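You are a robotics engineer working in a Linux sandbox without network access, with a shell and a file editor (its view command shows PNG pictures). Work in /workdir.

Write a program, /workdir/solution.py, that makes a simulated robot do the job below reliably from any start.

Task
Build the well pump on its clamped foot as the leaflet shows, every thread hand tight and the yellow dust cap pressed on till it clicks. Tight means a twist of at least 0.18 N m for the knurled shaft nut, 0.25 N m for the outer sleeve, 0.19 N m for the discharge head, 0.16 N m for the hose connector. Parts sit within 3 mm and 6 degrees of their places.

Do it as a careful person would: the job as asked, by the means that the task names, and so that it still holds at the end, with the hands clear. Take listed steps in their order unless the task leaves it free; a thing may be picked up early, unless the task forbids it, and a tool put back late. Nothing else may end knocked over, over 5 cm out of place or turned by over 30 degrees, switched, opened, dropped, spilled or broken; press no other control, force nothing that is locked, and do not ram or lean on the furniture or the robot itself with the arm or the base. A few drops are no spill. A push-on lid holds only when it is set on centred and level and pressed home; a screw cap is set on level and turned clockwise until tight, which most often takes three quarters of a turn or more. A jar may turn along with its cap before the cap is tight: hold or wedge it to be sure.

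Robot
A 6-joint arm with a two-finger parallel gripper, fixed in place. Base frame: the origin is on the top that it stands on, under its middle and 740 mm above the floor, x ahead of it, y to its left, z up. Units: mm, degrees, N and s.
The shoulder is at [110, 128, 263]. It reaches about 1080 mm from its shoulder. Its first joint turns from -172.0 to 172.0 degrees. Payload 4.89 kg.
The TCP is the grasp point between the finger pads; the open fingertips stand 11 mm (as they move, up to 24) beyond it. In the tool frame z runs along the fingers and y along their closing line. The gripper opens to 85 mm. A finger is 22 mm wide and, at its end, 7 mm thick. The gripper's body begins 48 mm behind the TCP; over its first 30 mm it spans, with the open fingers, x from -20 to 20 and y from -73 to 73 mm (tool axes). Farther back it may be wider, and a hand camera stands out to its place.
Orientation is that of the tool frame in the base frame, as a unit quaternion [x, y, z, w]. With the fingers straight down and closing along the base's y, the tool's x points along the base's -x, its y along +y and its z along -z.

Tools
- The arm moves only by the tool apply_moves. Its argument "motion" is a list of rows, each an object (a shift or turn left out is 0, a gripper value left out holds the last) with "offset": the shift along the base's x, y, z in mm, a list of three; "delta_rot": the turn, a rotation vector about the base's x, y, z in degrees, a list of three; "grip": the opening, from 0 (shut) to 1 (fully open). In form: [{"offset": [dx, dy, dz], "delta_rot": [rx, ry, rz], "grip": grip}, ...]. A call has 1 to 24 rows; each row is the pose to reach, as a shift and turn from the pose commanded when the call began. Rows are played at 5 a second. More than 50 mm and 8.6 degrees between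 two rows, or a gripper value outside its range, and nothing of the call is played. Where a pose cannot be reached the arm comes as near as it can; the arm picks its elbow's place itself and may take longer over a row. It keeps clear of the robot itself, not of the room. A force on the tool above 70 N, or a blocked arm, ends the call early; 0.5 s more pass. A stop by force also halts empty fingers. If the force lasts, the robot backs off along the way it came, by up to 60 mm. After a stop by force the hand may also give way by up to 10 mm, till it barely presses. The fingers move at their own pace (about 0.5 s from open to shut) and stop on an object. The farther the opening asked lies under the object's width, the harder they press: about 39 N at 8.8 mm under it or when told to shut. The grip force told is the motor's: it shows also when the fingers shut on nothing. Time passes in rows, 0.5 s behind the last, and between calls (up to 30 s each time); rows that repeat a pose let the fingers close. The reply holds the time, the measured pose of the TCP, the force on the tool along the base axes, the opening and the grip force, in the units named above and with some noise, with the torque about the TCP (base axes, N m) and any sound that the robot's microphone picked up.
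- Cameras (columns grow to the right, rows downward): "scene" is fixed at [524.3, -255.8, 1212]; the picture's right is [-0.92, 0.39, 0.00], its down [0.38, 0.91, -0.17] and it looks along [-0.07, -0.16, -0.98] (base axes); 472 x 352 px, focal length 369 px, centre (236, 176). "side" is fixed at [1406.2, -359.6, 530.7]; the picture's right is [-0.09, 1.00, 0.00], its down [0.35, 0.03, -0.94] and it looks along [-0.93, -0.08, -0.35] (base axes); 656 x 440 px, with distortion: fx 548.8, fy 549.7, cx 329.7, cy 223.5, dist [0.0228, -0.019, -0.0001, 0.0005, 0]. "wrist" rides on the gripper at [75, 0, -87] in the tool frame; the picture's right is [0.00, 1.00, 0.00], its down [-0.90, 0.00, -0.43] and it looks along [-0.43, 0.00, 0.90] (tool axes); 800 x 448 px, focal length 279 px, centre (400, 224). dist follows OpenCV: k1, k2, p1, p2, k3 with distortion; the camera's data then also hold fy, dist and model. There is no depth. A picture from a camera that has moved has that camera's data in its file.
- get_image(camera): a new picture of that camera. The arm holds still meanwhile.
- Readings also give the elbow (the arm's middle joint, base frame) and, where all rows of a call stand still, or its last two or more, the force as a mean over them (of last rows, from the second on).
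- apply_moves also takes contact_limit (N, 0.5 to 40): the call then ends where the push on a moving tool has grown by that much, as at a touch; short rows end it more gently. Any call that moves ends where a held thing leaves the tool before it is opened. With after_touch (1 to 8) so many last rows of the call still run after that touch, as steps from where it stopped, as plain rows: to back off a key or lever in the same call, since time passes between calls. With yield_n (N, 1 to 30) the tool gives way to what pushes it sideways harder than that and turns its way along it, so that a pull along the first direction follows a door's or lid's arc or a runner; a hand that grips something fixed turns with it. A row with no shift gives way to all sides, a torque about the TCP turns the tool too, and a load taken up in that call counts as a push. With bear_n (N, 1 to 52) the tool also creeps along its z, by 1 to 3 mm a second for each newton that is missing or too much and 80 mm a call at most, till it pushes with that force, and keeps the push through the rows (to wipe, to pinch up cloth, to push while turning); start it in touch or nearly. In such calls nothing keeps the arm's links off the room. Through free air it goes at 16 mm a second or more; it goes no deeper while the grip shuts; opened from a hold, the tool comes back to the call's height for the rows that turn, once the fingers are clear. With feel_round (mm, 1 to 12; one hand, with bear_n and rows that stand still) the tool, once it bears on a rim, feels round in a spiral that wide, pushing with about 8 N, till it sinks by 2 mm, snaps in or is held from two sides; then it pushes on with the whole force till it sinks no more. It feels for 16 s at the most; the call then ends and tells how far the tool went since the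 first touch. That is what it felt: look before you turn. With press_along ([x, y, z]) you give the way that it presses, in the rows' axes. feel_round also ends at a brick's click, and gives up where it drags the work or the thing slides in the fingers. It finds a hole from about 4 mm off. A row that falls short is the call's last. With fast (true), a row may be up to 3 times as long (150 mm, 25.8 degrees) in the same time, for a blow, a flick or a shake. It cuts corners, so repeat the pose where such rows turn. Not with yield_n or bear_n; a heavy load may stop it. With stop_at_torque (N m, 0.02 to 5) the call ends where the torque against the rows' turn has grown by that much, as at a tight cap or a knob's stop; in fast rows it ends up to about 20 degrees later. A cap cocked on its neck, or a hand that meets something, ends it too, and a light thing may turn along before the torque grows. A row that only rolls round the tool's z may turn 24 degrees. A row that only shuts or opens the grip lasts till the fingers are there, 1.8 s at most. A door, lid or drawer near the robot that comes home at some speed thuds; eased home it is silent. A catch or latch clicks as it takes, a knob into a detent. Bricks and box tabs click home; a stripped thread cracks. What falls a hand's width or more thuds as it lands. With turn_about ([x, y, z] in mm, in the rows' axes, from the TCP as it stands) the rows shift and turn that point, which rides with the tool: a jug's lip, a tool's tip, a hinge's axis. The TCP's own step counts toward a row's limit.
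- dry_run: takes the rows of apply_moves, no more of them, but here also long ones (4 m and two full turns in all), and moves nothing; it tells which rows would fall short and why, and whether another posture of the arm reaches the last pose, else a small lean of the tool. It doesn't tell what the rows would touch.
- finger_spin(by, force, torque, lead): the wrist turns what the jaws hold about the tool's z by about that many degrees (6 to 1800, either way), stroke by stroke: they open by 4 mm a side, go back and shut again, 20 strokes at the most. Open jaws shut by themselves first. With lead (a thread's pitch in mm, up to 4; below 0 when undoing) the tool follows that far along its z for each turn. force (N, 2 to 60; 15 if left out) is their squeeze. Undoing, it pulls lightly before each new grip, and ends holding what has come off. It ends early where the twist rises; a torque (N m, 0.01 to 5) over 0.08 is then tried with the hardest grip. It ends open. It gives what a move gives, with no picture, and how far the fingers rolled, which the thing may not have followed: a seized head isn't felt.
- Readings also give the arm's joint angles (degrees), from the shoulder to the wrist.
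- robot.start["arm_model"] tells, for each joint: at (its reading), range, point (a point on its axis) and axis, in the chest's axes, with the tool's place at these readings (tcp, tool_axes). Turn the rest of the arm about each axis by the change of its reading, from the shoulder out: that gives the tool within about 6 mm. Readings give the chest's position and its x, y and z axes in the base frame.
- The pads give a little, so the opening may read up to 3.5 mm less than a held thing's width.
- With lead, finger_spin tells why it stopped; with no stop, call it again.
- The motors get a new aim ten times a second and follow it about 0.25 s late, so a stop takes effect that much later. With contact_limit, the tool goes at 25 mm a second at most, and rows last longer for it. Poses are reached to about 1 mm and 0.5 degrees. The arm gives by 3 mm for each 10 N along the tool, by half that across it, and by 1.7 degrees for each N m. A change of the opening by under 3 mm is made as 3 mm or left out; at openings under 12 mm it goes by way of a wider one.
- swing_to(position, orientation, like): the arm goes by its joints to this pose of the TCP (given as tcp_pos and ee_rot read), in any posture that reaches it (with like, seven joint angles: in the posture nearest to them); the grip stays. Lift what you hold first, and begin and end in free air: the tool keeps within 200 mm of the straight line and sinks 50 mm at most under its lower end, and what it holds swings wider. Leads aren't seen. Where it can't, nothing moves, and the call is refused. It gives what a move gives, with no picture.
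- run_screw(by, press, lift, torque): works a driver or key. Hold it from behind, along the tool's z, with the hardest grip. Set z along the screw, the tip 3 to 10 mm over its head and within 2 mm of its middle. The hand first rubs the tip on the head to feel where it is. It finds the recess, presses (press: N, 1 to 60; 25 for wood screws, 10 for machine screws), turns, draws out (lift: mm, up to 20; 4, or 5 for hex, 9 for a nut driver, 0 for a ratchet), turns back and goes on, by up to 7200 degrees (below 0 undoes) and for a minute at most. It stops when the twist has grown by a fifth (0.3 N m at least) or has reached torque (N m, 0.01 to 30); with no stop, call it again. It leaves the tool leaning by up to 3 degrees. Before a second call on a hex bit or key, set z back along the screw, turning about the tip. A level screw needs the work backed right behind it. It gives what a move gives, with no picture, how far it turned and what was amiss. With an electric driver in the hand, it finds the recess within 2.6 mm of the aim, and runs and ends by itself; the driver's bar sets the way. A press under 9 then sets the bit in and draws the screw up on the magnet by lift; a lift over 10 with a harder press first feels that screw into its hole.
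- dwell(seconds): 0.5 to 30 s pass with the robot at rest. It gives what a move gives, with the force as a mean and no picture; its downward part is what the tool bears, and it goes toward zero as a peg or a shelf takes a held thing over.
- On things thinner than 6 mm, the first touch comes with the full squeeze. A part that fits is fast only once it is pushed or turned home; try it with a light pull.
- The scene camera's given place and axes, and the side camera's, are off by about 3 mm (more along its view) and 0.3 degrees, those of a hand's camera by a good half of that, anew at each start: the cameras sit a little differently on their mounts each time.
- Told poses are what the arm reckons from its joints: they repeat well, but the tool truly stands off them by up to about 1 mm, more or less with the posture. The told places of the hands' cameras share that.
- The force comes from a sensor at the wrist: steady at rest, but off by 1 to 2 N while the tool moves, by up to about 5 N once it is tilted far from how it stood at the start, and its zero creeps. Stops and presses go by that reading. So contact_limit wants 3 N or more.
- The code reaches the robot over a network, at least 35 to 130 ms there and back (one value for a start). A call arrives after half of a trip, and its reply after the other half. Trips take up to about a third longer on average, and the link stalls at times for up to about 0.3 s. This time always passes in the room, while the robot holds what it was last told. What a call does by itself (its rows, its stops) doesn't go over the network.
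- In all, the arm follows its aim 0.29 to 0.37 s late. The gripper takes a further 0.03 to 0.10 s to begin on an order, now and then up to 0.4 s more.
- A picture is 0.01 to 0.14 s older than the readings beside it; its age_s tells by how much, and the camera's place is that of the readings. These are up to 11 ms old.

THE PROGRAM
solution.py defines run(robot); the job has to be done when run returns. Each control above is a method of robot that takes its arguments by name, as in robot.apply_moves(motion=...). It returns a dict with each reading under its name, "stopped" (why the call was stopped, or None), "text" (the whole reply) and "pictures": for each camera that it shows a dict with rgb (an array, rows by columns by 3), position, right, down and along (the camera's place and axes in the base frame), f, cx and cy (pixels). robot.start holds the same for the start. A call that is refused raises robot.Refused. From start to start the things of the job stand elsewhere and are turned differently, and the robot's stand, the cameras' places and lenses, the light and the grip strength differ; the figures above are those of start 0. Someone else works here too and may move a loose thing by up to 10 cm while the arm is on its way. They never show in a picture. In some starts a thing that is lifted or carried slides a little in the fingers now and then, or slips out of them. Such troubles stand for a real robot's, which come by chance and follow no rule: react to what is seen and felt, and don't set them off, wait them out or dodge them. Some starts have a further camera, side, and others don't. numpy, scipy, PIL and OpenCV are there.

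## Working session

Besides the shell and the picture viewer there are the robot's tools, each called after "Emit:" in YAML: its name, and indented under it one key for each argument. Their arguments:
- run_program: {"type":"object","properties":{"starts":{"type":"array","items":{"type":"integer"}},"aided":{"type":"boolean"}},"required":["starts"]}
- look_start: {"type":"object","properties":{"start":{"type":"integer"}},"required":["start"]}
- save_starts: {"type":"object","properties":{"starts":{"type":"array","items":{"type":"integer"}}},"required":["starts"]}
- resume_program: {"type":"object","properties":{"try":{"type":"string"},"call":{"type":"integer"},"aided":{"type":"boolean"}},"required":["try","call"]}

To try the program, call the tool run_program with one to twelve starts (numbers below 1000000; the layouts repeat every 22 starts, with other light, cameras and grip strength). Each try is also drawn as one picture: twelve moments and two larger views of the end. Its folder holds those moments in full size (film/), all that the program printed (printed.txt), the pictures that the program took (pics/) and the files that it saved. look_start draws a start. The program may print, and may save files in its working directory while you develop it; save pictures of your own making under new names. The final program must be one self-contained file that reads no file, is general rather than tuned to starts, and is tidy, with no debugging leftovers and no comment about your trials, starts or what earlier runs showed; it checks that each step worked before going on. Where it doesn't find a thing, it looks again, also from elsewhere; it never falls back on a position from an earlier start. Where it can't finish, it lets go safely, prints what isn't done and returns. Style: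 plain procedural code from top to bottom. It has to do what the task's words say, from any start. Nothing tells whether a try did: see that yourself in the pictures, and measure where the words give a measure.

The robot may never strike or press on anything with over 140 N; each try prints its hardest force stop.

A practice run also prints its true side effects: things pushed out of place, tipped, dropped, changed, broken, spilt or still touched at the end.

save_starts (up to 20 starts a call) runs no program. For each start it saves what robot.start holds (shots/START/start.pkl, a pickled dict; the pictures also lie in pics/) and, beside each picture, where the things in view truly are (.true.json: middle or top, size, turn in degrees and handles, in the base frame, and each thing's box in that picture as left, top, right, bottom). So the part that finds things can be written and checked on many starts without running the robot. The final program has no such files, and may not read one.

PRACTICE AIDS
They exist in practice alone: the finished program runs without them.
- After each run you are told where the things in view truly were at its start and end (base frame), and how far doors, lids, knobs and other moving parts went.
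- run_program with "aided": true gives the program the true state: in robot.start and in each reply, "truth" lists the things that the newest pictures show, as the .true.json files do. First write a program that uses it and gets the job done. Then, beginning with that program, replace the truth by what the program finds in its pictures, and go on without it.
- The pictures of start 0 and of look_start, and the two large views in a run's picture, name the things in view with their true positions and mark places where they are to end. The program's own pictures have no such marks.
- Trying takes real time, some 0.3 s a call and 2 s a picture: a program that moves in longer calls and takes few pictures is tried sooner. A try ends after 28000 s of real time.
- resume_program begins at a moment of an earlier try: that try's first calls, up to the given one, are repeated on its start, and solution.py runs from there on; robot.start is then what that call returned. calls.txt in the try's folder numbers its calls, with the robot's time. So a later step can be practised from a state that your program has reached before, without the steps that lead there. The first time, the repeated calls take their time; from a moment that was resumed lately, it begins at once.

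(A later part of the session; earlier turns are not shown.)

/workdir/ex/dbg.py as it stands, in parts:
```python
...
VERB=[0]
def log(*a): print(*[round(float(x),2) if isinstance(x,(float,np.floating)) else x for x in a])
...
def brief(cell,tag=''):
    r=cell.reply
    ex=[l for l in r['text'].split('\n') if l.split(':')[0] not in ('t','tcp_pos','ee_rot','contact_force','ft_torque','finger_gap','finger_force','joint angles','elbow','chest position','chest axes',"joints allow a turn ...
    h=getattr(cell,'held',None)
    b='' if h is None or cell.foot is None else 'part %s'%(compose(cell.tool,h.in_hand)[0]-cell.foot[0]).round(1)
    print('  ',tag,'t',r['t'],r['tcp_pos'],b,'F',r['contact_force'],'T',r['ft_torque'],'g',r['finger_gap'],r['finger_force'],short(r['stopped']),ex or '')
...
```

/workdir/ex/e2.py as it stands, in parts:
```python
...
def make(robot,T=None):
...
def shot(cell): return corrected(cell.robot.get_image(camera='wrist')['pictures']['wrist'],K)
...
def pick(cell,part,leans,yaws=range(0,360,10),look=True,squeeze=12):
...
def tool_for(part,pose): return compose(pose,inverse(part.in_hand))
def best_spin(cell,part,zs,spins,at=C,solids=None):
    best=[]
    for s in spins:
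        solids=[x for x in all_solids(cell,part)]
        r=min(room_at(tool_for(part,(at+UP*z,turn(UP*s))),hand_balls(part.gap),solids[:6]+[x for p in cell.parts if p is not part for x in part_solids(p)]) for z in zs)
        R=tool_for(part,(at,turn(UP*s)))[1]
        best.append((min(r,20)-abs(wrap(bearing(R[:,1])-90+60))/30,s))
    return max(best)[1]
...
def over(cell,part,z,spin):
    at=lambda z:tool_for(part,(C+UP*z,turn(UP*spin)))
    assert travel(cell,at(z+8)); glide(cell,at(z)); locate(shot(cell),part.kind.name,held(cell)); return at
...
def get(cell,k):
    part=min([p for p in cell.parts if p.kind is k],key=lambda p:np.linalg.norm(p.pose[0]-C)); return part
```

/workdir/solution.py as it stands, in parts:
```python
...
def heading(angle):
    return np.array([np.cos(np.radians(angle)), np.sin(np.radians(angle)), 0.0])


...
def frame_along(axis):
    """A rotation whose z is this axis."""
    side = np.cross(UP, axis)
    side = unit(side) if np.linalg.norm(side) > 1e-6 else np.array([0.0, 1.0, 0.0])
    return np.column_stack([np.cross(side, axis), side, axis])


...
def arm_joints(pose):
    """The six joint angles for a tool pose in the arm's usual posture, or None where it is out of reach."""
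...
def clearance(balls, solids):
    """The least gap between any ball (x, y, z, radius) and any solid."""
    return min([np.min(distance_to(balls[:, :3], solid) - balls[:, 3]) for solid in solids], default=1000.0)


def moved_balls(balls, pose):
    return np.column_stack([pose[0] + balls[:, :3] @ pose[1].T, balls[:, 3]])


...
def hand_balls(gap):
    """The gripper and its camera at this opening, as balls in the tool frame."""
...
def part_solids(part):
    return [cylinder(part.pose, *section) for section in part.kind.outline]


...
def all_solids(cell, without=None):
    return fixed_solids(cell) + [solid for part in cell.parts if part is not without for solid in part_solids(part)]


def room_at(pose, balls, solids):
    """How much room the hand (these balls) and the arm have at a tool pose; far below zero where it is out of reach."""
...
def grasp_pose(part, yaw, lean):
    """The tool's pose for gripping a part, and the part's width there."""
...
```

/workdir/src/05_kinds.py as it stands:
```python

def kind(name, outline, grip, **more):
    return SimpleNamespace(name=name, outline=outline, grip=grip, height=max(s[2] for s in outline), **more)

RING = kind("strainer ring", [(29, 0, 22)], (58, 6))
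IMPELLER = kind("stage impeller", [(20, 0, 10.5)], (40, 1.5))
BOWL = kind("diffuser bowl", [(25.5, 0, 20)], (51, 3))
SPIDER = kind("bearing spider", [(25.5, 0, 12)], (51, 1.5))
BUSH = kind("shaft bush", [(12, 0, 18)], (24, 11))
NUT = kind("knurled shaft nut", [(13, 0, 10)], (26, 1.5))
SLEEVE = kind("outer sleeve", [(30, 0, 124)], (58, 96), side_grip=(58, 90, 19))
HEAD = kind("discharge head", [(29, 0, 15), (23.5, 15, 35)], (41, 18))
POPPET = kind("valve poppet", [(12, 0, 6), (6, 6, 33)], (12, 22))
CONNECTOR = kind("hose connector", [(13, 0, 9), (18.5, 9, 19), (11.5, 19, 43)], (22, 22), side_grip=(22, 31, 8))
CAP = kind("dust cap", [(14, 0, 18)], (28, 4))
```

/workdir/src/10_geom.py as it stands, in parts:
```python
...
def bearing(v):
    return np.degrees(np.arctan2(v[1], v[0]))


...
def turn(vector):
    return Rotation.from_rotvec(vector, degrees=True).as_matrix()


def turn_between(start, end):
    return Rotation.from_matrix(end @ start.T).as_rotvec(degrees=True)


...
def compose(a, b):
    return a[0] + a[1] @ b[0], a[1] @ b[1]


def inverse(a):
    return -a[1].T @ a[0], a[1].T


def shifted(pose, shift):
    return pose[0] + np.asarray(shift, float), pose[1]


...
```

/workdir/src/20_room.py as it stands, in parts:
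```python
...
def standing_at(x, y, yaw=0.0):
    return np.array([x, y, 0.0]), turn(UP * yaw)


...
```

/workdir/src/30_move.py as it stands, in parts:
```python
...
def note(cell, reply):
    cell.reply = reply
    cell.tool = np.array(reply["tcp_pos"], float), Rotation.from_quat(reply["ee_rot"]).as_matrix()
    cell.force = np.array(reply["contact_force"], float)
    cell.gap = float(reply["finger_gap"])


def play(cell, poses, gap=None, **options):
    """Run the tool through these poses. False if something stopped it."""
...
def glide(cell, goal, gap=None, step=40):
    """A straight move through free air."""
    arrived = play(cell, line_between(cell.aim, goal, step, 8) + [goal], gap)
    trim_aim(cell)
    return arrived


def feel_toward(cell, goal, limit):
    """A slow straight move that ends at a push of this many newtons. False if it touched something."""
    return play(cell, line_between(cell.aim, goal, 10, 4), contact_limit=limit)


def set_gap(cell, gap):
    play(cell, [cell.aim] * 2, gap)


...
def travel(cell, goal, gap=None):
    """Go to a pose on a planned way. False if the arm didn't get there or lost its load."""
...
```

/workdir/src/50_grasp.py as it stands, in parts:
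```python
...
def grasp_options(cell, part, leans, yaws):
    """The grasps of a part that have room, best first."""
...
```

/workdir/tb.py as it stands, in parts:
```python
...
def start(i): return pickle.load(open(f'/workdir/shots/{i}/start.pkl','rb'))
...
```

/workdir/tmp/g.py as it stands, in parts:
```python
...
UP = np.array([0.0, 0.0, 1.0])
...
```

View /workdir/runs/010_start3/film.png

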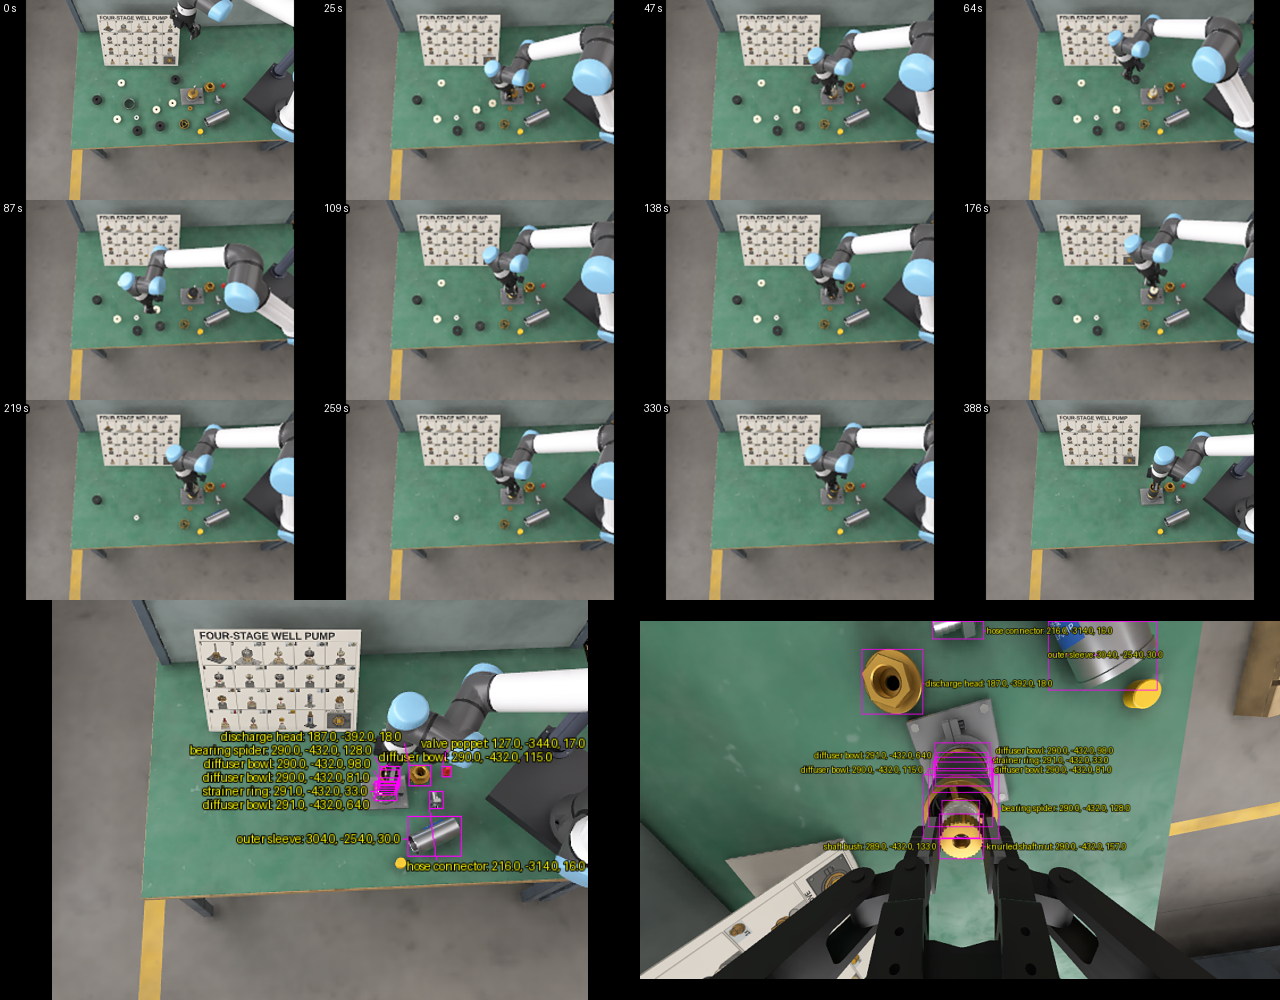

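```bash
cd /workdir && tail -5 runs/010_start3/calls.txt | cut -c1-200; cat > ex/res.py <<'E'
def remake(robot,names=('outer sleeve','discharge head','valve poppet','hose connector')):
    T=[{'name':'valve poppet','centre':[127,-344,17],'yaw':-20,'tilt':0},{'name':'outer sleeve','centre':[304,-254,30],'yaw':158,'tilt':90},{'name':'discharge head','centre':[187,-392,18],'yaw':-48,'tilt':0},{'name':'hose connector','centre':[216,-314,16],'yaw':-44,'tilt':90}]
    cell=make(robot,[t for t in T if t['name'] in names] or T[:1]); cell.pump=[(36,0,22),(29,0,44),(26,0,134),(13,0,152)]
    return cell
def spin(cell,**k):
    note(cell,cell.robot.finger_spin(**k)); cell.aim=cell.tool; brief(cell,'spin %s'%k)
def truths(cell,names):
    r=cell.robot.get_image(camera='wrist')
    for t in r.get('truth',[]):
        if any(n in t['name'] for n in names): print('   truth',{k:v for k,v in t.items() if k not in('box',)})
E
cat ex/res.py - <<'E' | ./mk
def run(robot):
    cell=remake(robot); VERB[0]=1
    print(robot.start['text'])
    for k in range(6):
        spin(cell,by=720,lead=1.25,torque=0.25,force=15); print(cell.reply['text']) if k==0 else 0
        truths(cell,['nut'])
        if 'tight' in cell.reply['text']: break
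E
```

```text
244 385.5 s apply_moves
245 386.6 s apply_moves
246 386.6 s get_image
247 387.8 s apply_moves
248 387.9 s get_image
```

Emit:
resume_program:
  try: "010_start3"
  call: 247
  aided: true

```text
start 3: the program ran to its end; ended at 592 s after 12 calls; force stops 0; side effects: none; picture: runs/011_start3/film.png
truly, at the start (base frame, mm): strainer ring middle [556.0, -651.0, 11.0], turned 57.0 degrees; stage impeller middle [479.0, -524.0, 5.0], turned 86.0 degrees; diffuser bowl middle [534.0, -447.0, 10.0], turned -149.0 degrees; stage impeller middle [658.0, -642.0, 5.0], turned 24.0 degrees; diffuser bowl middle [279.0, -564.0, 10.0], turned 179.0 degrees; stage impeller middle [393.0, -484.0, 5.0], turned 24.0 degrees; diffuser bowl middle [632.0, -518.0, 10.0], turned -176.0 degrees; stage impeller middle [495.0, -774.0, 5.0], turned -70.0 degrees; diffuser bowl middle [656.0, -800.0, 10.0], turned -162.0 degrees; bearing spider middle [440.0, -361.0, 6.0], turned -71.0 degrees; shaft bush middle [585.0, -569.0, 9.0], turned -117.0 degrees; valve poppet middle [127.0, -344.0, 17.0], turned -20.0 degrees; knurled shaft nut middle [352.0, -394.0, 5.0], turned 55.0 degrees; outer sleeve middle [304.0, -254.0, 30.0], turned 158.0 degrees; discharge head middle [187.0, -392.0, 18.0], turned -48.0 degrees; hose connector middle [216.0, -314.0, 16.0], turned -44.0 degrees
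truly, at the end (base frame, mm): strainer ring middle [291.0, -432.0, 33.0], turned 90.0 degrees; stage impeller middle [290.0, -432.0, 79.0], turned 73.0 degrees; diffuser bowl middle [290.0, -432.0, 81.0], turned -150.0 degrees; stage impeller middle [290.0, -432.0, 113.0], turned 74.0 degrees; diffuser bowl middle [291.0, -432.0, 64.0], turned -164.0 degrees; stage impeller middle [290.0, -432.0, 62.0], turned 13.0 degrees; diffuser bowl middle [290.0, -432.0, 98.0], turned -150.0 degrees; stage impeller middle [290.0, -431.0, 96.0], turned -167.0 degrees; diffuser bowl middle [290.0, -432.0, 115.0], turned -15.0 degrees; bearing spider middle [290.0, -432.0, 128.0], turned -76.0 degrees; shaft bush middle [289.0, -432.0, 134.0], turned -123.0 degrees; valve poppet middle [127.0, -344.0, 17.0], turned -20.0 degrees; knurled shaft nut middle [290.0, -431.0, 147.0], turned -148.0 degrees; outer sleeve middle [304.0, -254.0, 30.0], turned 158.0 degrees; discharge head middle [187.0, -392.0, 18.0], turned -48.0 degrees; hose connector middle [216.0, -314.0, 16.0], turned -44.0 degrees
 262.9]
chest axes: [[1.0, 0.0, 0.0], [0.0, 1.0, 0.0], [0.0, 0.0, 1.0]]
fingers rolled: 720.0
strokes: 6
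   truth {'name': 'knurled shaft nut', 'centre': [290.0, -431.0, 153.0], 'size': [26.0, 26.0, 10.0], 'yaw': 136.0, 'tilt': 0, 'foot_top_z': [148.0, 158.0]}
   spin {'by': 720, 'lead': 1.25, 'torque': 0.25, 'force': 15} t 489.2 [290.6, -431.2, 171.3]  F [-0.4, 1.1, 0.1] T [-0.16, -0.07, -0.04] g 38.9 0.0  ['mean force: [-0.19, 1.12, -0.03]', 'fingers rolled: 720.0', 'strokes: 6']
   truth {'name': 'knurled shaft nut', 'centre': [290.0, -431.0, 151.0], 'size': [26.0, 26.0, 10.0], 'yaw': 135.0, 'tilt': 0, 'foot_top_z': [146.0, 156.0]}
   spin {'by': 720, 'lead': 1.25, 'torque': 0.25, 'force': 15} t 541.0 [291.2, -431.4, 167.7]  F [0.2, 1.3, 0.3] T [-0.18, 0.03, -0.02] g 38.9 0.1  ['mean force: [0.11, 1.07, 0.28]', 'fingers rolled: 720.0', 'strokes: 6']
   truth {'name': 'knurled shaft nut', 'centre': [290.0, -431.0, 148.0], 'size': [26.0, 26.0, 10.0], 'yaw': 136.0, 'tilt': 0, 'foot_top_z': [143.0, 153.0]}
   spin {'by': 720, 'lead': 1.25, 'torque': 0.25, 'force': 15} t 568.5 [291.2, -430.8, 166.2]  F [0.2, 0.8, 0.0] T [-0.11, 0.04, -0.02] g 38.9 0.1 the twist at the wrist rose to the torque asked for ['mean force: [0.21, 0.89, -0.12]', 'fingers rolled: 270.0', 'strokes: 4', 'stopped: the twist at the wrist rose to the torque asked for']
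   truth {'name': 'knurled shaft nut', 'centre': [290.0, -431.0, 147.0], 'size': [26.0, 26.0, 10.0], 'yaw': -148.0, 'tilt': 0, 'foot_top_z': [142.0, 152.0]}
   spin {'by': 720, 'lead': 1.25, 'torque': 0.25, 'force': 15} t 580.0 [291.1, -430.6, 166.4]  F [0.0, 1.1, -0.1] T [-0.15, 0.01, -0.02] g 38.9 0.1 the twist at the wrist rose to the torque asked for ['mean force: [0.17, 1.18, 0.02]', 'fingers rolled: 0.0', 'strokes: 2', 'stopped: the twist at the wrist rose to the torque asked for']
   truth {'name': 'knurled shaft nut', 'centre': [290.0, -431.0, 147.0], 'size': [26.0, 26.0, 10.0], 'yaw': -148.0, 'tilt': 0, 'foot_top_z': [142.0, 152.0]}
   spin {'by': 720, 'lead': 1.25, 'torque': 0.25, 'force': 15} t 591.5 [291.1, -430.4, 166.4]  F [0.1, 1.3, 0.3] T [-0.16, 0.0, -0.03] g 38.4 0.0 the twist at the wrist rose to the torque asked for ['mean force: [0.02, 1.26, 0.25]', 'fingers rolled: 0.0', 'strokes: 2', 'stopped: the twist at the wrist rose to the torque asked for']
   truth {'name': 'knurled shaft nut', 'centre': [290.0, -431.0, 147.0], 'size': [26.0, 26.0, 10.0], 'yaw': -148.0, 'tilt': 0, 'foot_top_z': [142.0, 152.0]}
```

```bash
cd /workdir && cut -c1-260 runs/011_start3/printed.txt | head -50; cat runs/011_start3/calls.txt | tail -14
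```

```text
t: 387.8
tcp_pos: [289.5, -430.1, 177.0]
ee_rot: [0.497, 0.868, 0.0, -0.003]
contact_force: [0.3, 1.4, -0.6]
ft_torque: [-0.18, 0.05, -0.02]
finger_gap: 26.0
finger_force: 41.4
joint angles: [-77.7, 10.6, 0.0, 121.2, 131.5, 90.3, -18.1]
elbow: [82.9, -75.0, 680.9]
joints allow a turn about the tool's z of: [190.0, -150.0]
chest position: [0.0, -0.2, 262.9]
chest axes: [[1.0, 0.0, 0.0], [0.0, 1.0, 0.0], [0.0, 0.0, 1.0]]
stopped in row 2: the force on the tool changed by as much as was asked; the commanded pose now lies on the row's line, as far along as the tool got
   spin {'by': 720, 'lead': 1.25, 'torque': 0.25, 'force': 15} t 437.6 [290.4, -431.4, 174.7]  F [0.0, 1.0, -0.3] T [-0.15, 0.0, -0.02] g 38.9 0.1  ['mean force: [0.1, 0.78, -0.13]', 'fingers rolled: 720.0', 'strokes: 6']
t: 437.6
tcp_pos: [290.4, -431.4, 174.7]
ee_rot: [0.497, 0.868, -0.004, -0.004]
contact_force: [0.0, 1.0, -0.3]
mean force: [0.1, 0.78, -0.13]
ft_torque: [-0.15, 0.0, -0.02]
finger_gap: 38.9
finger_force: 0.1
joint angles: [-77.5, 11.0, 0.0, 121.3, 132.2, 90.7, -17.8]
elbow: [84.0, -77.9, 680.0]
chest position: [0.0, -0.2, 262.9]
chest axes: [[1.0, 0.0, 0.0], [0.0, 1.0, 0.0], [0.0, 0.0, 1.0]]
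fingers rolled: 720.0
strokes: 6
   truth {'name': 'knurled shaft nut', 'centre': [290.0, -431.0, 153.0], 'size': [26.0, 26.0, 10.0], 'yaw': 136.0, 'tilt': 0, 'foot_top_z': [148.0, 158.0]}
   spin {'by': 720, 'lead': 1.25, 'torque': 0.25, 'force': 15} t 489.2 [290.6, -431.2, 171.3]  F [-0.4, 1.1, 0.1] T [-0.16, -0.07, -0.04] g 38.9 0.0  ['mean force: [-0.19, 1.12, -0.03]', 'fingers rolled: 720.0', 'strokes: 6']
   truth {'name': 'knurled shaft nut', 'centre': [290.0, -431.0, 151.0], 'size': [26.0, 26.0, 10.0], 'yaw': 135.0, 'tilt': 0, 'foot_top_z': [146.0, 156.0]}
   spin {'by': 720, 'lead': 1.25, 'torque': 0.25, 'force': 15} t 541.0 [291.2, -431.4, 167.7]  F [0.2, 1.3, 0.3] T [-0.18, 0.03, -0.02] g 38.9 0.1  ['mean force: [0.11, 1.07, 0.28]', 'fingers rolled: 720.0', 'strokes: 6']
   truth {'name': 'knurled shaft nut', 'centre': [290.0, -431.0, 148.0], 'size': [26.0, 26.0, 10.0], 'yaw': 136.0, 'tilt': 0, 'foot_top_z': [143.0, 153.0]}
   spin {'by': 720, 'lead': 1.25, 'torque': 0.25, 'force': 15} t 568.5 [291.2, -430.8, 166.2]  F [0.2, 0.8, 0.0] T [-0.11, 0.04, -0.02] g 38.9 0.1 the twist at the wrist rose to the torque asked for ['mean force: [0.21, 0.89, -0.12]', 'fingers rolled: 270.0', 
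   truth {'name': 'knurled shaft nut', 'centre': [290.0, -431.0, 147.0], 'size': [26.0, 26.0, 10.0], 'yaw': -148.0, 'tilt': 0, 'foot_top_z': [142.0, 152.0]}
   spin {'by': 720, 'lead': 1.25, 'torque': 0.25, 'force': 15} t 580.0 [291.1, -430.6, 166.4]  F [0.0, 1.1, -0.1] T [-0.15, 0.01, -0.02] g 38.9 0.1 the twist at the wrist rose to the torque asked for ['mean force: [0.17, 1.18, 0.02]', 'fingers rolled: 0.0', 's
   truth {'name': 'knurled shaft nut', 'centre': [290.0, -431.0, 147.0], 'size': [26.0, 26.0, 10.0], 'yaw': -148.0, 'tilt': 0, 'foot_top_z': [142.0, 152.0]}
   spin {'by': 720, 'lead': 1.25, 'torque': 0.25, 'force': 15} t 591.5 [291.1, -430.4, 166.4]  F [0.1, 1.3, 0.3] T [-0.16, 0.0, -0.03] g 38.4 0.0 the twist at the wrist rose to the torque asked for ['mean force: [0.02, 1.26, 0.25]', 'fingers rolled: 0.0', 'str
   truth {'name': 'knurled shaft nut', 'centre': [290.0, -431.0, 147.0], 'size': [26.0, 26.0, 10.0], 'yaw': -148.0, 'tilt': 0, 'foot_top_z': [142.0, 152.0]}
246 386.6 s get_image
247 387.8 s apply_moves
248 437.6 s finger_spin
249 437.6 s get_image
250 489.2 s finger_spin
251 489.3 s get_image
252 541.0 s finger_spin
253 541.0 s get_image
254 568.5 s finger_spin
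255 568.5 s get_image
256 580.0 s finger_spin
257 580.0 s get_image
258 591.5 s finger_spin
259 591.5 s get_image
```

```bash
cd /workdir && cat >> ex/res.py <<'E'
def twist_test(cell,name,steps,d=3):
    set_gap(cell,0); play(cell,[cell.aim]*2); R0=cell.tool[1]
    for k in range(steps):
        VERB[0]=0
        play(cell,[(cell.aim[0],turn(-UP*d)@cell.aim[1])]*3)
        y=[t['yaw'] for t in cell.robot.get_image(camera='wrist').get('truth',[]) if name in t['name']] if k%3==2 else ''
        brief(cell,'turn %.1f %s'%(turn_between(R0,cell.tool[1])[2],y))
E
cat ex/res.py - <<'E' | ./mk
def run(robot):
    cell=remake(robot)
    twist_test(cell,'nut',30,4)
E
```

```text
(no output)
```

Emit:
resume_program:
  try: "011_start3"
  call: 254
  aided: true

```text
start 3: the program ran to its end; ended at 610 s after 42 calls; force stops 0; side effects: wp nut is still touched; picture: runs/012_start3/film.png
truly, at the start (base frame, mm): strainer ring middle [556.0, -651.0, 11.0], turned 57.0 degrees; stage impeller middle [479.0, -524.0, 5.0], turned 86.0 degrees; diffuser bowl middle [534.0, -447.0, 10.0], turned -149.0 degrees; stage impeller middle [658.0, -642.0, 5.0], turned 24.0 degrees; diffuser bowl middle [279.0, -564.0, 10.0], turned 179.0 degrees; stage impeller middle [393.0, -484.0, 5.0], turned 24.0 degrees; diffuser bowl middle [632.0, -518.0, 10.0], turned -176.0 degrees; stage impeller middle [495.0, -774.0, 5.0], turned -70.0 degrees; diffuser bowl middle [656.0, -800.0, 10.0], turned -162.0 degrees; bearing spider middle [440.0, -361.0, 6.0], turned -71.0 degrees; shaft bush middle [585.0, -569.0, 9.0], turned -117.0 degrees; valve poppet middle [127.0, -344.0, 17.0], turned -20.0 degrees; knurled shaft nut middle [352.0, -394.0, 5.0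], turned 55.0 degrees; outer sleeve middle [304.0, -254.0, 30.0], turned 158.0 degrees; discharge head middle [187.0, -392.0, 18.0], turned -48.0 degrees; hose connector middle [216.0, -314.0, 16.0], turned -44.0 degrees
truly, at the end (base frame, mm): strainer ring middle [291.0, -432.0, 33.0], turned 90.0 degrees; diffuser bowl middle [290.0, -432.0, 81.0], turned -150.0 degrees; diffuser bowl middle [290.0, -432.0, 64.0], turned -164.0 degrees; diffuser bowl middle [290.0, -432.0, 98.0], turned -150.0 degrees; diffuser bowl middle [290.0, -432.0, 115.0], turned -15.0 degrees; bearing spider middle [290.0, -432.0, 128.0], turned -76.0 degrees; shaft bush middle [289.0, -432.0, 134.0], turned -123.0 degrees; valve poppet middle [127.0, -344.0, 17.0], turned -20.0 degrees; knurled shaft nut middle [290.0, -431.0, 147.0], turned -148.0 degrees; outer sleeve middle [304.0, -254.0, 30.0], turned 158.0 degrees; discharge head middle [187.0, -392.0, 18.0], turned -48.0 degrees; hose connector middle [216.0, -314.0, 16.0], turned -44.0 degrees; dust cap middle [414.0, -272.0, 9.0], turned -60.0 degrees; leaflet middle [272.0, -831.0, 133.0], turned 132.0 degrees
6.3]  F [2.2, -1.5, 0.1] T [-0.37, -0.1, 0.2] g 26.0 41.6  ['mean force: [1.91, -1.49, 0.2]']
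   turn -55.3  t 589.0 [291.4, -431.6, 166.3]  F [1.9, -2.9, -0.1] T [-0.13, 0.0, 0.25] g 26.0 41.3  ['mean force: [2.05, -2.47, -0.02]']
   turn -59.6 [-148.0] t 590.2 [291.9, -431.7, 166.3]  F [3.0, -2.7, -0.1] T [-0.22, 0.02, 0.32] g 26.0 42.3  ['mean force: [2.59, -2.98, 0.08]']
   turn -63.5  t 591.6 [291.4, -431.8, 166.3]  F [0.4, -3.7, -0.2] T [-0.3, -0.01, 0.29] g 26.0 42.3  ['mean force: [0.77, -2.87, -0.02]']
   turn -67.6  t 592.8 [291.8, -431.9, 166.3]  F [0.5, -4.2, 0.5] T [-0.47, 0.0, 0.34] g 26.0 41.4  ['mean force: [0.68, -4.19, 0.39]']
   turn -71.8 [-148.0] t 594.1 [291.7, -432.0, 166.4]  F [0.3, -4.8, 0.5] T [-0.42, -0.03, 0.2] g 26.0 41.5  ['mean force: [0.46, -4.18, 0.42]']
   turn -75.6  t 595.5 [291.4, -432.0, 166.4]  F [1.1, -3.2, 0.1] T [-0.52, 0.1, 0.23] g 26.0 42.1  ['mean force: [0.55, -3.99, 0.04]']
   turn -79.6  t 596.7 [290.8, -431.8, 166.4]  F [0.3, -3.0, 0.2] T [-0.37, 0.08, 0.29] g 26.0 42.0  ['mean force: [0.32, -3.44, 0.0]']
   turn -83.9 [-148.0] t 598.0 [290.3, -431.6, 166.5]  F [0.5, -3.1, 0.7] T [-0.55, 0.13, 0.13] g 26.0 42.0  ['mean force: [0.26, -3.47, 0.39]']
   turn -87.4  t 599.4 [290.5, -431.8, 166.5]  F [-0.4, -2.1, 0.0] T [-0.33, 0.08, 0.24] g 26.0 42.0  ['mean force: [-0.44, -1.49, 0.29]']
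   turn -91.4  t 600.6 [290.1, -431.7, 166.5]  F [-3.6, -2.6, -0.7] T [-0.34, 0.17, 0.31] g 26.0 41.9  ['mean force: [-3.33, -2.84, -0.47]']
   turn -95.5 [-148.0] t 601.9 [290.3, -431.9, 166.5]  F [-0.7, -2.0, -0.1] T [-0.3, 0.14, 0.26] g 26.0 41.9  ['mean force: [-1.07, -2.36, -0.04]']
   turn -99.8  t 603.2 [290.3, -431.9, 166.6]  F [-1.1, -1.8, 0.0] T [-0.41, 0.17, 0.3] g 26.0 41.6  ['mean force: [-2.0, -2.36, -0.14]']
   turn -103.5  t 604.5 [290.3, -432.0, 166.7]  F [-1.6, -5.6, 0.0] T [-0.32, -0.01, 0.33] g 26.0 41.8  ['mean force: [-1.62, -6.19, 0.07]']
   turn -107.8 [-148.0] t 605.8 [289.9, -431.7, 166.7]  F [-3.9, -3.4, 0.1] T [-0.23, 0.16, 0.29] g 26.0 41.4  ['mean force: [-3.88, -3.54, 0.15]']
   turn -111.5  t 607.1 [290.0, -431.8, 166.7]  F [-3.6, -4.3, 0.0] T [-0.21, 0.06, 0.29] g 26.0 42.0  ['mean force: [-3.2, -4.08, 0.07]']
   turn -115.5  t 608.4 [290.0, -431.9, 166.7]  F [-3.8, -3.6, -0.1] T [-0.45, 0.27, 0.21] g 26.0 41.5  ['mean force: [-3.77, -3.82, -0.11]']
   turn -119.8 [-148.0] t 609.7 [289.8, -431.6, 166.7]  F [-3.8, -3.2, -0.5] T [-0.3, 0.33, 0.15] g 26.0 41.7  ['mean force: [-3.68, -2.96, -0.43]']
```

```bash
cd /workdir && cut -c1-200 runs/012_start3/printed.txt | head -50
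```

```text
   turn -3.7  t 572.1 [291.1, -430.6, 166.2]  F [0.7, 1.5, 0.2] T [-0.08, 0.15, 0.13] g 26.0 41.6  ['mean force: [0.35, 1.26, -0.12]']
   turn -7.5  t 573.4 [291.1, -430.5, 166.2]  F [0.1, 0.4, 0.6] T [-0.24, -0.16, 0.26] g 26.0 42.3  ['mean force: [0.02, 1.11, 0.58]']
   turn -11.8 [-148.0] t 574.6 [291.2, -430.6, 166.1]  F [0.1, 1.5, 0.0] T [-0.43, -0.12, 0.31] g 26.0 41.6  ['mean force: [0.31, 1.17, 0.31]']
   turn -15.6  t 576.0 [291.3, -430.6, 166.1]  F [0.4, 2.0, 0.4] T [-0.46, -0.14, 0.22] g 26.0 41.7  ['mean force: [0.19, 2.01, 0.64]']
   turn -19.8  t 577.3 [291.4, -430.8, 166.1]  F [-0.1, 1.8, 0.9] T [-0.05, 0.04, 0.25] g 26.0 41.7  ['mean force: [-0.32, 1.41, 0.09]']
   turn -23.4 [-148.0] t 578.5 [291.5, -430.8, 166.0]  F [0.4, 2.4, 1.2] T [-0.15, 0.03, 0.25] g 26.0 41.7  ['mean force: [0.32, 1.56, 0.29]']
   turn -27.8  t 579.9 [291.5, -430.9, 166.0]  F [2.3, 0.2, 1.1] T [-0.15, -0.01, 0.19] g 26.0 41.8  ['mean force: [1.71, 0.08, 0.18]']
   turn -31.7  t 581.2 [291.7, -431.0, 166.2]  F [2.3, -1.1, 0.4] T [-0.1, -0.04, 0.25] g 26.0 41.6  ['mean force: [2.57, -1.37, -0.22]']
   turn -35.6 [-148.0] t 582.4 [291.8, -431.2, 166.3]  F [2.7, -1.0, -0.3] T [-0.25, -0.04, 0.27] g 26.0 41.7  ['mean force: [2.64, -1.74, -0.17]']
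   turn -39.6  t 583.8 [291.7, -431.2, 166.3]  F [2.3, -1.4, -0.3] T [-0.24, -0.07, 0.21] g 26.0 41.8  ['mean force: [2.02, -1.38, 0.0]']
   turn -43.3  t 585.0 [291.7, -431.4, 166.3]  F [1.8, -1.7, 0.3] T [-0.5, -0.16, 0.22] g 26.0 42.1  ['mean force: [2.02, -1.96, 0.19]']
   turn -47.6 [-148.0] t 586.3 [291.7, -431.5, 166.3]  F [2.4, -2.6, -0.4] T [-0.53, -0.15, 0.36] g 26.0 42.2  ['mean force: [2.34, -2.2, -0.25]']
   turn -51.6  t 587.7 [291.6, -431.5, 166.3]  F [2.2, -1.5, 0.1] T [-0.37, -0.1, 0.2] g 26.0 41.6  ['mean force: [1.91, -1.49, 0.2]']
   turn -55.3  t 589.0 [291.4, -431.6, 166.3]  F [1.9, -2.9, -0.1] T [-0.13, 0.0, 0.25] g 26.0 41.3  ['mean force: [2.05, -2.47, -0.02]']
   turn -59.6 [-148.0] t 590.2 [291.9, -431.7, 166.3]  F [3.0, -2.7, -0.1] T [-0.22, 0.02, 0.32] g 26.0 42.3  ['mean force: [2.59, -2.98, 0.08]']
   turn -63.5  t 591.6 [291.4, -431.8, 166.3]  F [0.4, -3.7, -0.2] T [-0.3, -0.01, 0.29] g 26.0 42.3  ['mean force: [0.77, -2.87, -0.02]']
   turn -67.6  t 592.8 [291.8, -431.9, 166.3]  F [0.5, -4.2, 0.5] T [-0.47, 0.0, 0.34] g 26.0 41.4  ['mean force: [0.68, -4.19, 0.39]']
   turn -71.8 [-148.0] t 594.1 [291.7, -432.0, 166.4]  F [0.3, -4.8, 0.5] T [-0.42, -0.03, 0.2] g 26.0 41.5  ['mean force: [0.46, -4.18, 0.42]']
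   turn -75.6  t 595.5 [291.4, -432.0, 166.4]  F [1.1, -3.2, 0.1] T [-0.52, 0.1, 0.23] g 26.0 42.1  ['mean force: [0.55, -3.99, 0.04]']
   turn -79.6  t 596.7 [290.8, -431.8, 166.4]  F [0.3, -3.0, 0.2] T [-0.37, 0.08, 0.29] g 26.0 42.0  ['mean force: [0.32, -3.44, 0.0]']
   turn -83.9 [-148.0] t 598.0 [290.3, -431.6, 166.5]  F [0.5, -3.1, 0.7] T [-0.55, 0.13, 0.13] g 26.0 42.0  ['mean force: [0.26, -3.47, 0.39]']
   turn -87.4  t 599.4 [290.5, -431.8, 166.5]  F [-0.4, -2.1, 0.0] T [-0.33, 0.08, 0.24] g 26.0 42.0  ['mean force: [-0.44, -1.49, 0.29]']
   turn -91.4  t 600.6 [290.1, -431.7, 166.5]  F [-3.6, -2.6, -0.7] T [-0.34, 0.17, 0.31] g 26.0 41.9  ['mean force: [-3.33, -2.84, -0.47]']
   turn -95.5 [-148.0] t 601.9 [290.3, -431.9, 166.5]  F [-0.7, -2.0, -0.1] T [-0.3, 0.14, 0.26] g 26.0 41.9  ['mean force: [-1.07, -2.36, -0.04]']
   turn -99.8  t 603.2 [290.3, -431.9, 166.6]  F [-1.1, -1.8, 0.0] T [-0.41, 0.17, 0.3] g 26.0 41.6  ['mean force: [-2.0, -2.36, -0.14]']
   turn -103.5  t 604.5 [290.3, -432.0, 166.7]  F [-1.6, -5.6, 0.0] T [-0.32, -0.01, 0.33] g 26.0 41.8  ['mean force: [-1.62, -6.19, 0.07]']
   turn -107.8 [-148.0] t 605.8 [289.9, -431.7, 166.7]  F [-3.9, -3.4, 0.1] T [-0.23, 0.16, 0.29] g 26.0 41.4  ['mean force: [-3.88, -3.54, 0.15]']
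   turn -111.5  t 607.1 [290.0, -431.8, 166.7]  F [-3.6, -4.3, 0.0] T [-0.21, 0.06, 0.29] g 26.0 42.0  ['mean force: [-3.2, -4.08, 0.07]']
   turn -115.5  t 608.4 [290.0, -431.9, 166.7]  F [-3.8, -3.6, -0.1] T [-0.45, 0.27, 0.21] g 26.0 41.5  ['mean force: [-3.77, -3.82, -0.11]']
   turn -119.8 [-148.0] t 609.7 [289.8, -431.6, 166.7]  F [-3.8, -3.2, -0.5] T [-0.3, 0.33, 0.15] g 26.0 41.7  ['mean force: [-3.68, -2.96, -0.43]']
```

```bash
cd /workdir && cat >> ex/res.py <<'E'
def stand_up(cell,part,xy):
    t=bearing(part.pose[1][:,2])
    o=grasp_options(cell,part,[-45],[t])[0]; log('PICK',o.yaw,o.score)
    assert travel(cell,o.above,o.gap); glide(cell,o.above); shot(cell); brief(cell,'above')
    glide(cell,shifted(o.pose,(o.above[0]-o.pose[0])*.5)); feel_toward(cell,o.pose,6); shot(cell)
    set_gap(cell,0); play(cell,[cell.aim]*2); shot(cell); brief(cell,'gripped')
    part.in_hand=compose(inverse(cell.tool),part.pose); cell.held=part; part.gap=o.gap
    glide(cell,shifted(o.pose,UP*45),step=20); play(cell,[cell.aim]*3); brief(cell,'lifted'); shot(cell); truths(cell,[part.kind.name])
    at=np.array([*xy,0.])
    s=best_spin(cell,part,(0,40),range(0,360,15),at); goal=lambda z:tool_for(part,(at+UP*z,turn(UP*s)))
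    assert travel(cell,goal(30)); glide(cell,goal(12)); brief(cell,'upright'); shot(cell); truths(cell,[part.kind.name])
    feel_toward(cell,goal(-5),5); part.pose=compose(cell.tool,part.in_hand); log('set',part.pose[0])
    part.pose=(part.pose[0]*[1,1,0],turn(UP*s)); set_gap(cell,part.gap); cell.held=None; shot(cell);truths(cell,[part.kind.name]); glide(cell,shifted(cell.aim,-cell.aim[1][:,2]*60)); shot(cell)
E
cat ex/res.py - <<'E' | ./mk
def run(robot):
    cell=remake(robot); cell.parts[-1].pose=standing_at(414,-271)
    glide(cell,shifted(cell.aim,UP*50))
    part=get(cell,SLEEVE); stand_up(cell,part,(480,-480))
    pick(cell,part,[0]); play(cell,[cell.aim]*3); brief(cell,'lifted')
    at=over(cell,part,157,best_spin(cell,part,(40,156),range(0,360,15)))
    feel_toward(cell,at(30),6); shot(cell); truths(cell,['sleeve'])
    print(part.in_hand)
E
```

```text
(no output)
```

Emit:
resume_program:
  try: "011_start3"
  call: 254
  aided: true

```text
start 3: the program crashed; ended at 570 s after 1 calls; force stops 0; side effects: none; picture: runs/013_start3/film.png
truly, at the start (base frame, mm): strainer ring middle [556.0, -651.0, 11.0], turned 57.0 degrees; stage impeller middle [479.0, -524.0, 5.0], turned 86.0 degrees; diffuser bowl middle [534.0, -447.0, 10.0], turned -149.0 degrees; stage impeller middle [658.0, -642.0, 5.0], turned 24.0 degrees; diffuser bowl middle [279.0, -564.0, 10.0], turned 179.0 degrees; stage impeller middle [393.0, -484.0, 5.0], turned 24.0 degrees; diffuser bowl middle [632.0, -518.0, 10.0], turned -176.0 degrees; stage impeller middle [495.0, -774.0, 5.0], turned -70.0 degrees; diffuser bowl middle [656.0, -800.0, 10.0], turned -162.0 degrees; bearing spider middle [440.0, -361.0, 6.0], turned -71.0 degrees; shaft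 bush middle [585.0, -569.0, 9.0], turned -117.0 degrees; valve poppet middle [127.0, -344.0, 17.0], turned -20.0 degrees; knurled shaft nut middle [352.0, -394.0, 5.0], turned 55.0 degrees; outer sleeve middle [304.0, -254.0, 30.0], turned 158.0 degrees; discharge head middle [187.0, -392.0, 18.0], turned -48.0 degrees; hose connector middle [216.0, -314.0, 16.0], turned -44.0 degrees
truly, at the end (base frame, mm): strainer ring middle [291.0, -432.0, 33.0], turned 90.0 degrees; diffuser bowl middle [290.0, -432.0, 81.0], turned -150.0 degrees; diffuser bowl middle [291.0, -432.0, 64.0], turned -164.0 degrees; diffuser bowl middle [290.0, -432.0, 98.0], turned -150.0 degrees; diffuser bowl middle [290.0, -432.0, 115.0], turned -15.0 degrees; bearing spider middle [290.0, -432.0, 128.0], turned -76.0 degrees; shaft bush middle [289.0, -432.0, 134.0], turned -123.0 degrees; valve poppet middle [127.0, -344.0, 17.0], turned -20.0 degrees; knurled shaft nut middle [290.0, -431.0, 147.0], turned -148.0 degrees; outer sleeve middle [304.0, -254.0, 30.0], turned 158.0 degrees; discharge head middle [187.0, -392.0, 18.0], turned -48.0 degrees; hose connector middle [216.0, -314.0, 16.0], turned -44.0 degrees; dust cap middle [414.0, -272.0, 9.0], turned -60.0 degrees; leaflet middle [272.0, -831.0, 133.0], turned 132.0 degrees
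Traceback (most recent call last):
  File "solution.py", line 553, in run
    part=get(cell,SLEEVE); stand_up(cell,part,(480,-480))
                           ~~~~~~~~^^^^^^^^^^^^^^^^^^^^^^
  File "solution.py", line 539, in stand_up
    o=grasp_options(cell,part,[-45],[t])[0]; log('PICK',o.yaw,o.score)
      ~~~~~~~~~~~~~~~~~~~~~~~~~~~~~~~~~~^^^
IndexError: list index out of range
```

```bash
cd /workdir && cut -c1-220 runs/013_start3/printed.txt | head -50
```

```text
Traceback (most recent call last):
  File "solution.py", line 553, in run
    part=get(cell,SLEEVE); stand_up(cell,part,(480,-480))
                           ~~~~~~~~^^^^^^^^^^^^^^^^^^^^^^
  File "solution.py", line 539, in stand_up
    o=grasp_options(cell,part,[-45],[t])[0]; log('PICK',o.yaw,o.score)
      ~~~~~~~~~~~~~~~~~~~~~~~~~~~~~~~~~~^^^
IndexError: list index out of range
```

```bash
cd /workdir && sed -i 's/side_grip=(58, 90, 19)/side_grip=(58, 72, 14)/' src/05_kinds.py && sed -i 's/def stand_up(cell,part,xy):/def stand_up(cell,part,xy,leans=(-45,-30,-15)):/; s/o=grasp_options(cell,part,\[-45\],\[t\])\[0\]; log(.PICK.,o.yaw,o.score)/o=grasp_options(cell,part,leans,[t])[0]; log("PICK",o.yaw,o.lean,o.score)/' ex/res.py && cat > tmp/t.py <<'E'
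import sys; sys.path.insert(0,'/workdir')
import tb,time
from solution import *
r=SimpleNamespace(start=tb.start(3))
cell=remake(r); cell.parts[-1].pose=standing_at(414,-271)
for k in (SLEEVE,CONNECTOR):
    part=get(cell,k);t=bearing(part.pose[1][:,2])
    for l in (-45,-30,-15,0,15):
        pose,w=grasp_pose(part,t,l)
        print(k.name,l,[o.score for o in grasp_options(cell,part,[l],[t])],arm_joints(pose), clearance(moved_balls(hand_balls(w+14),pose),part_solids(part)))
E
cat ex/res.py - <<'E' | ./mk
def run(robot):
    cell=remake(robot); cell.parts[-1].pose=standing_at(414,-271)
    glide(cell,shifted(cell.aim,UP*50))
    part=get(cell,SLEEVE); stand_up(cell,part,(480,-480),[-15])
    pick(cell,part,[0]); play(cell,[cell.aim]*3); brief(cell,'lifted')
    at=over(cell,part,157,best_spin(cell,part,(40,156),range(0,360,15)))
    feel_toward(cell,at(30),6); shot(cell); truths(cell,['sleeve'])
    print(part.in_hand)
E
python3 tmp/t.py
```

```text
outer sleeve -45 [] None 5.047539589161957
outer sleeve -30 [] None 5.900100989818322
outer sleeve -15 [] None 5.901686841614323
outer sleeve 0 [np.float64(16.695550902563777)] [-69.82  19.84 149.63 169.47  90.   132.18] 5.912262888790254
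outer sleeve 15 [np.float64(16.487169579504478)] [-62.46  21.12 139.82 149.42  99.67 140.51] 5.901686841614351
hose connector -45 [] [-104.34   30.44  128.42  117.87   69.51   21.94] 0.9557291567451949
hose connector -30 [np.float64(8.11977176305769)] [-100.46   23.98  136.2   134.48   73.96   29.86] 0.5801263906723357
hose connector -15 [np.float64(17.60709494246122)] [-94.87  20.53 142.9  151.69  80.6   38.16] 0.8239637223643901
hose connector 0 [np.float64(18.831968422607986)] [-87.28  21.34 147.94 169.28  90.    46.72] 1.419320386501378
hose connector 15 [np.float64(18.619746720977428)] [-77.86  26.96 150.65 186.11 102.41  55.21] 0.6798938657387281
```

```bash
cd /workdir && sed -i 's/stand_up(cell,part,(480,-480),\[-15\])/stand_up(cell,part,(560,-480),[0])/' solution.py && cat > tmp/t.py <<'E'
import sys; sys.path.insert(0,'/workdir')
import tb,time
from solution import *
r=SimpleNamespace(start=tb.start(3))
cell=remake(r); cell.parts[-1].pose=standing_at(414,-271)
part=get(cell,SLEEVE);t=bearing(part.pose[1][:,2])
o=grasp_options(cell,part,[0],[t])[0]; part.in_hand=o.in_hand; part.gap=o.gap
for s in range(0,360,30):
    p=tool_for(part,standing_at(560,-480,s)); print(s,bearing(p[1][:,2]),room_at(p,hand_balls(72),all_solids(cell,part)),arm_joints(p))
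print(best_spin(cell,part,(0,40),range(0,360,15),np.array([560,-480,0.])))
E
python3 tmp/t.py
```

```text
0 9.481741363768474e-32 -1000.0 None
30 29.999999999999996 -1000.0 None
60 59.999999999999986 -1000.0 None
90 89.99999999999999 -1000.0 None
120 119.99999999999999 -1000.0 None
150 150.0 -1000.0 None
180 180.0 -1000.0 None
210 -149.99999999999997 -1000.0 None
240 -120.00000000000001 -1000.0 None
270 -90.00000000000001 -89.00000000000011 [-39.01  78.77  83.7  252.47 140.99  -0.  ]
300 -59.999999999999986 -89.00000000000006 [-52.14  76.39  99.56 265.95  97.86  -0.  ]
330 -30.00000000000003 -89.00000000000011 [-68.33  76.35 100.19 266.54  51.67   0.  ]
300
```

```bash
cd /workdir && cat >> ex/res.py <<'E'
def relay(cell,part,xy,t2):
    t=bearing(part.pose[1][:,2])
    o=grasp_options(cell,part,[0],[t,t+180])[0]; log("PICK",o.yaw,o.lean,o.score)
    assert travel(cell,o.above,o.gap); glide(cell,o.above); shot(cell); play(cell,[cell.aim]*3); brief(cell,'above')
    glide(cell,shifted(o.pose,(o.above[0]-o.pose[0])*.5)); feel_toward(cell,o.pose,6); shot(cell)
    set_gap(cell,0); play(cell,[cell.aim]*2); shot(cell); brief(cell,'gripped')
    part.in_hand=compose(inverse(cell.tool),part.pose); cell.held=part; part.gap=o.gap
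    glide(cell,shifted(o.pose,UP*45),step=20); play(cell,[cell.aim]*3); brief(cell,'lifted')
    a=heading(t2); pose=(np.array([*xy,part.pose[0][2]])-a*part.kind.height/2,frame_along(a))
    goal=lambda z:tool_for(part,shifted(pose,UP*z))
    assert travel(cell,goal(30)); glide(cell,goal(8)); feel_toward(cell,goal(-5),4); part.pose=pose
    set_gap(cell,part.gap); cell.held=None; glide(cell,goal(50)); shot(cell); truths(cell,[part.kind.name])
E
cat ex/res.py - <<'E' | ./mk
def run(robot):
    cell=remake(robot); cell.parts[-1].pose=standing_at(414,-271)
    glide(cell,shifted(cell.aim,UP*50))
    part=get(cell,SLEEVE); relay(cell,part,(520,-480),-20); stand_up(cell,part,(520,-480),[-45])
    pick(cell,part,[0]); play(cell,[cell.aim]*3); brief(cell,'lifted')
    at=over(cell,part,157,best_spin(cell,part,(40,156),range(0,360,15)))
    feel_toward(cell,at(30),6); shot(cell); truths(cell,['sleeve'])
    print(part.in_hand)
E
cat > tmp/t.py <<'E'
import sys; sys.path.insert(0,'/workdir')
import tb,time
from solution import *
r=SimpleNamespace(start=tb.start(3))
cell=remake(r); cell.parts[-1].pose=standing_at(414,-271)
part=get(cell,SLEEVE)
for t in range(0,360,30):
    a=heading(t); part.pose=(np.array([520,-480,30])-a*62,frame_along(a))
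    print(t,[o.score for o in grasp_options(cell,part,[-45],[t])],[o.score for o in grasp_options(cell,part,[0],[t])])
a=heading(-20); part.pose=(np.array([520,-480,30])-a*62,frame_along(a))
o=grasp_options(cell,part,[-45],[-20])[0]; part.in_hand=o.in_hand; part.gap=o.gap
for s in range(0,360,30):
    p=tool_for(part,standing_at(520,-480,s)); print(s,bearing(p[1][:,2]),room_at(p,hand_balls(72),all_solids(cell,part)),arm_joints(p))
E
python3 tmp/t.py
```

```text
0 [np.float64(19.08861245546944)] [np.float64(18.57227718838582)]
30 [np.float64(18.34884460730969)] [np.float64(17.82576263731726)]
60 [np.float64(17.325428909290437)] [np.float64(17.073391495663046)]
90 [np.float64(16.337953326221793)] [np.float64(16.315680431022088)]
120 [] []
150 [np.float64(11.328662897629284)] [np.float64(16.20659359585248)]
180 [] [np.float64(16.964970568739503)]
210 [np.float64(18.24631348105089)] [np.float64(17.71819656791662)]
240 [np.float64(19.011862843072503)] [np.float64(18.465506024294918)]
270 [np.float64(19.54113521963417)] [np.float64(19.207734886008055)]
300 [np.float64(19.970355286330033)] [np.float64(19.946983601247524)]
330 [np.float64(19.60432616579023)] [np.float64(19.313960167590682)]
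0 1.1945422826883875e-15 17.073755167210265 [-73.18  42.34 113.63 172.1   47.4  -66.85]
30 29.999999999999993 46.70360982542374 [ -73.44   42.78   98.39  128.08   46.55 -108.68]
60 59.99999999999999 46.7036098254238 [ -69.99   49.73   77.42   94.42   57.2  -139.87]
90 89.99999999999999 46.70360982542374 [ -64.56   58.47   57.45   73.84   72.31 -161.41]
120 119.99999999999999 -1000.0 None
150 150.0 46.7036098254238 [-52.1   63.97  46.12  67.27 105.43 163.98]
180 180.0 46.703609825423825 [-46.78  57.45  61.25  84.3  121.02 143.04]
210 -149.99999999999997 46.70360982542374 [-43.32  50.06  81.75 115.8  132.64 112.96]
240 -120.00000000000001 46.703609825423825 [-43.08  47.09  99.57 159.42 133.53  71.81]
270 -90.00000000000001 46.7036098254238 [-47.6   47.11 111.4  194.95 118.48  32.85]
300 -59.999999999999986 18.76997939350386 [-57.06  46.51 118.83 210.31  92.08   2.08]
330 -30.000000000000036 24.250263274050482 [-67.4   45.05 119.89 203.4   64.56 -28.4 ]
```

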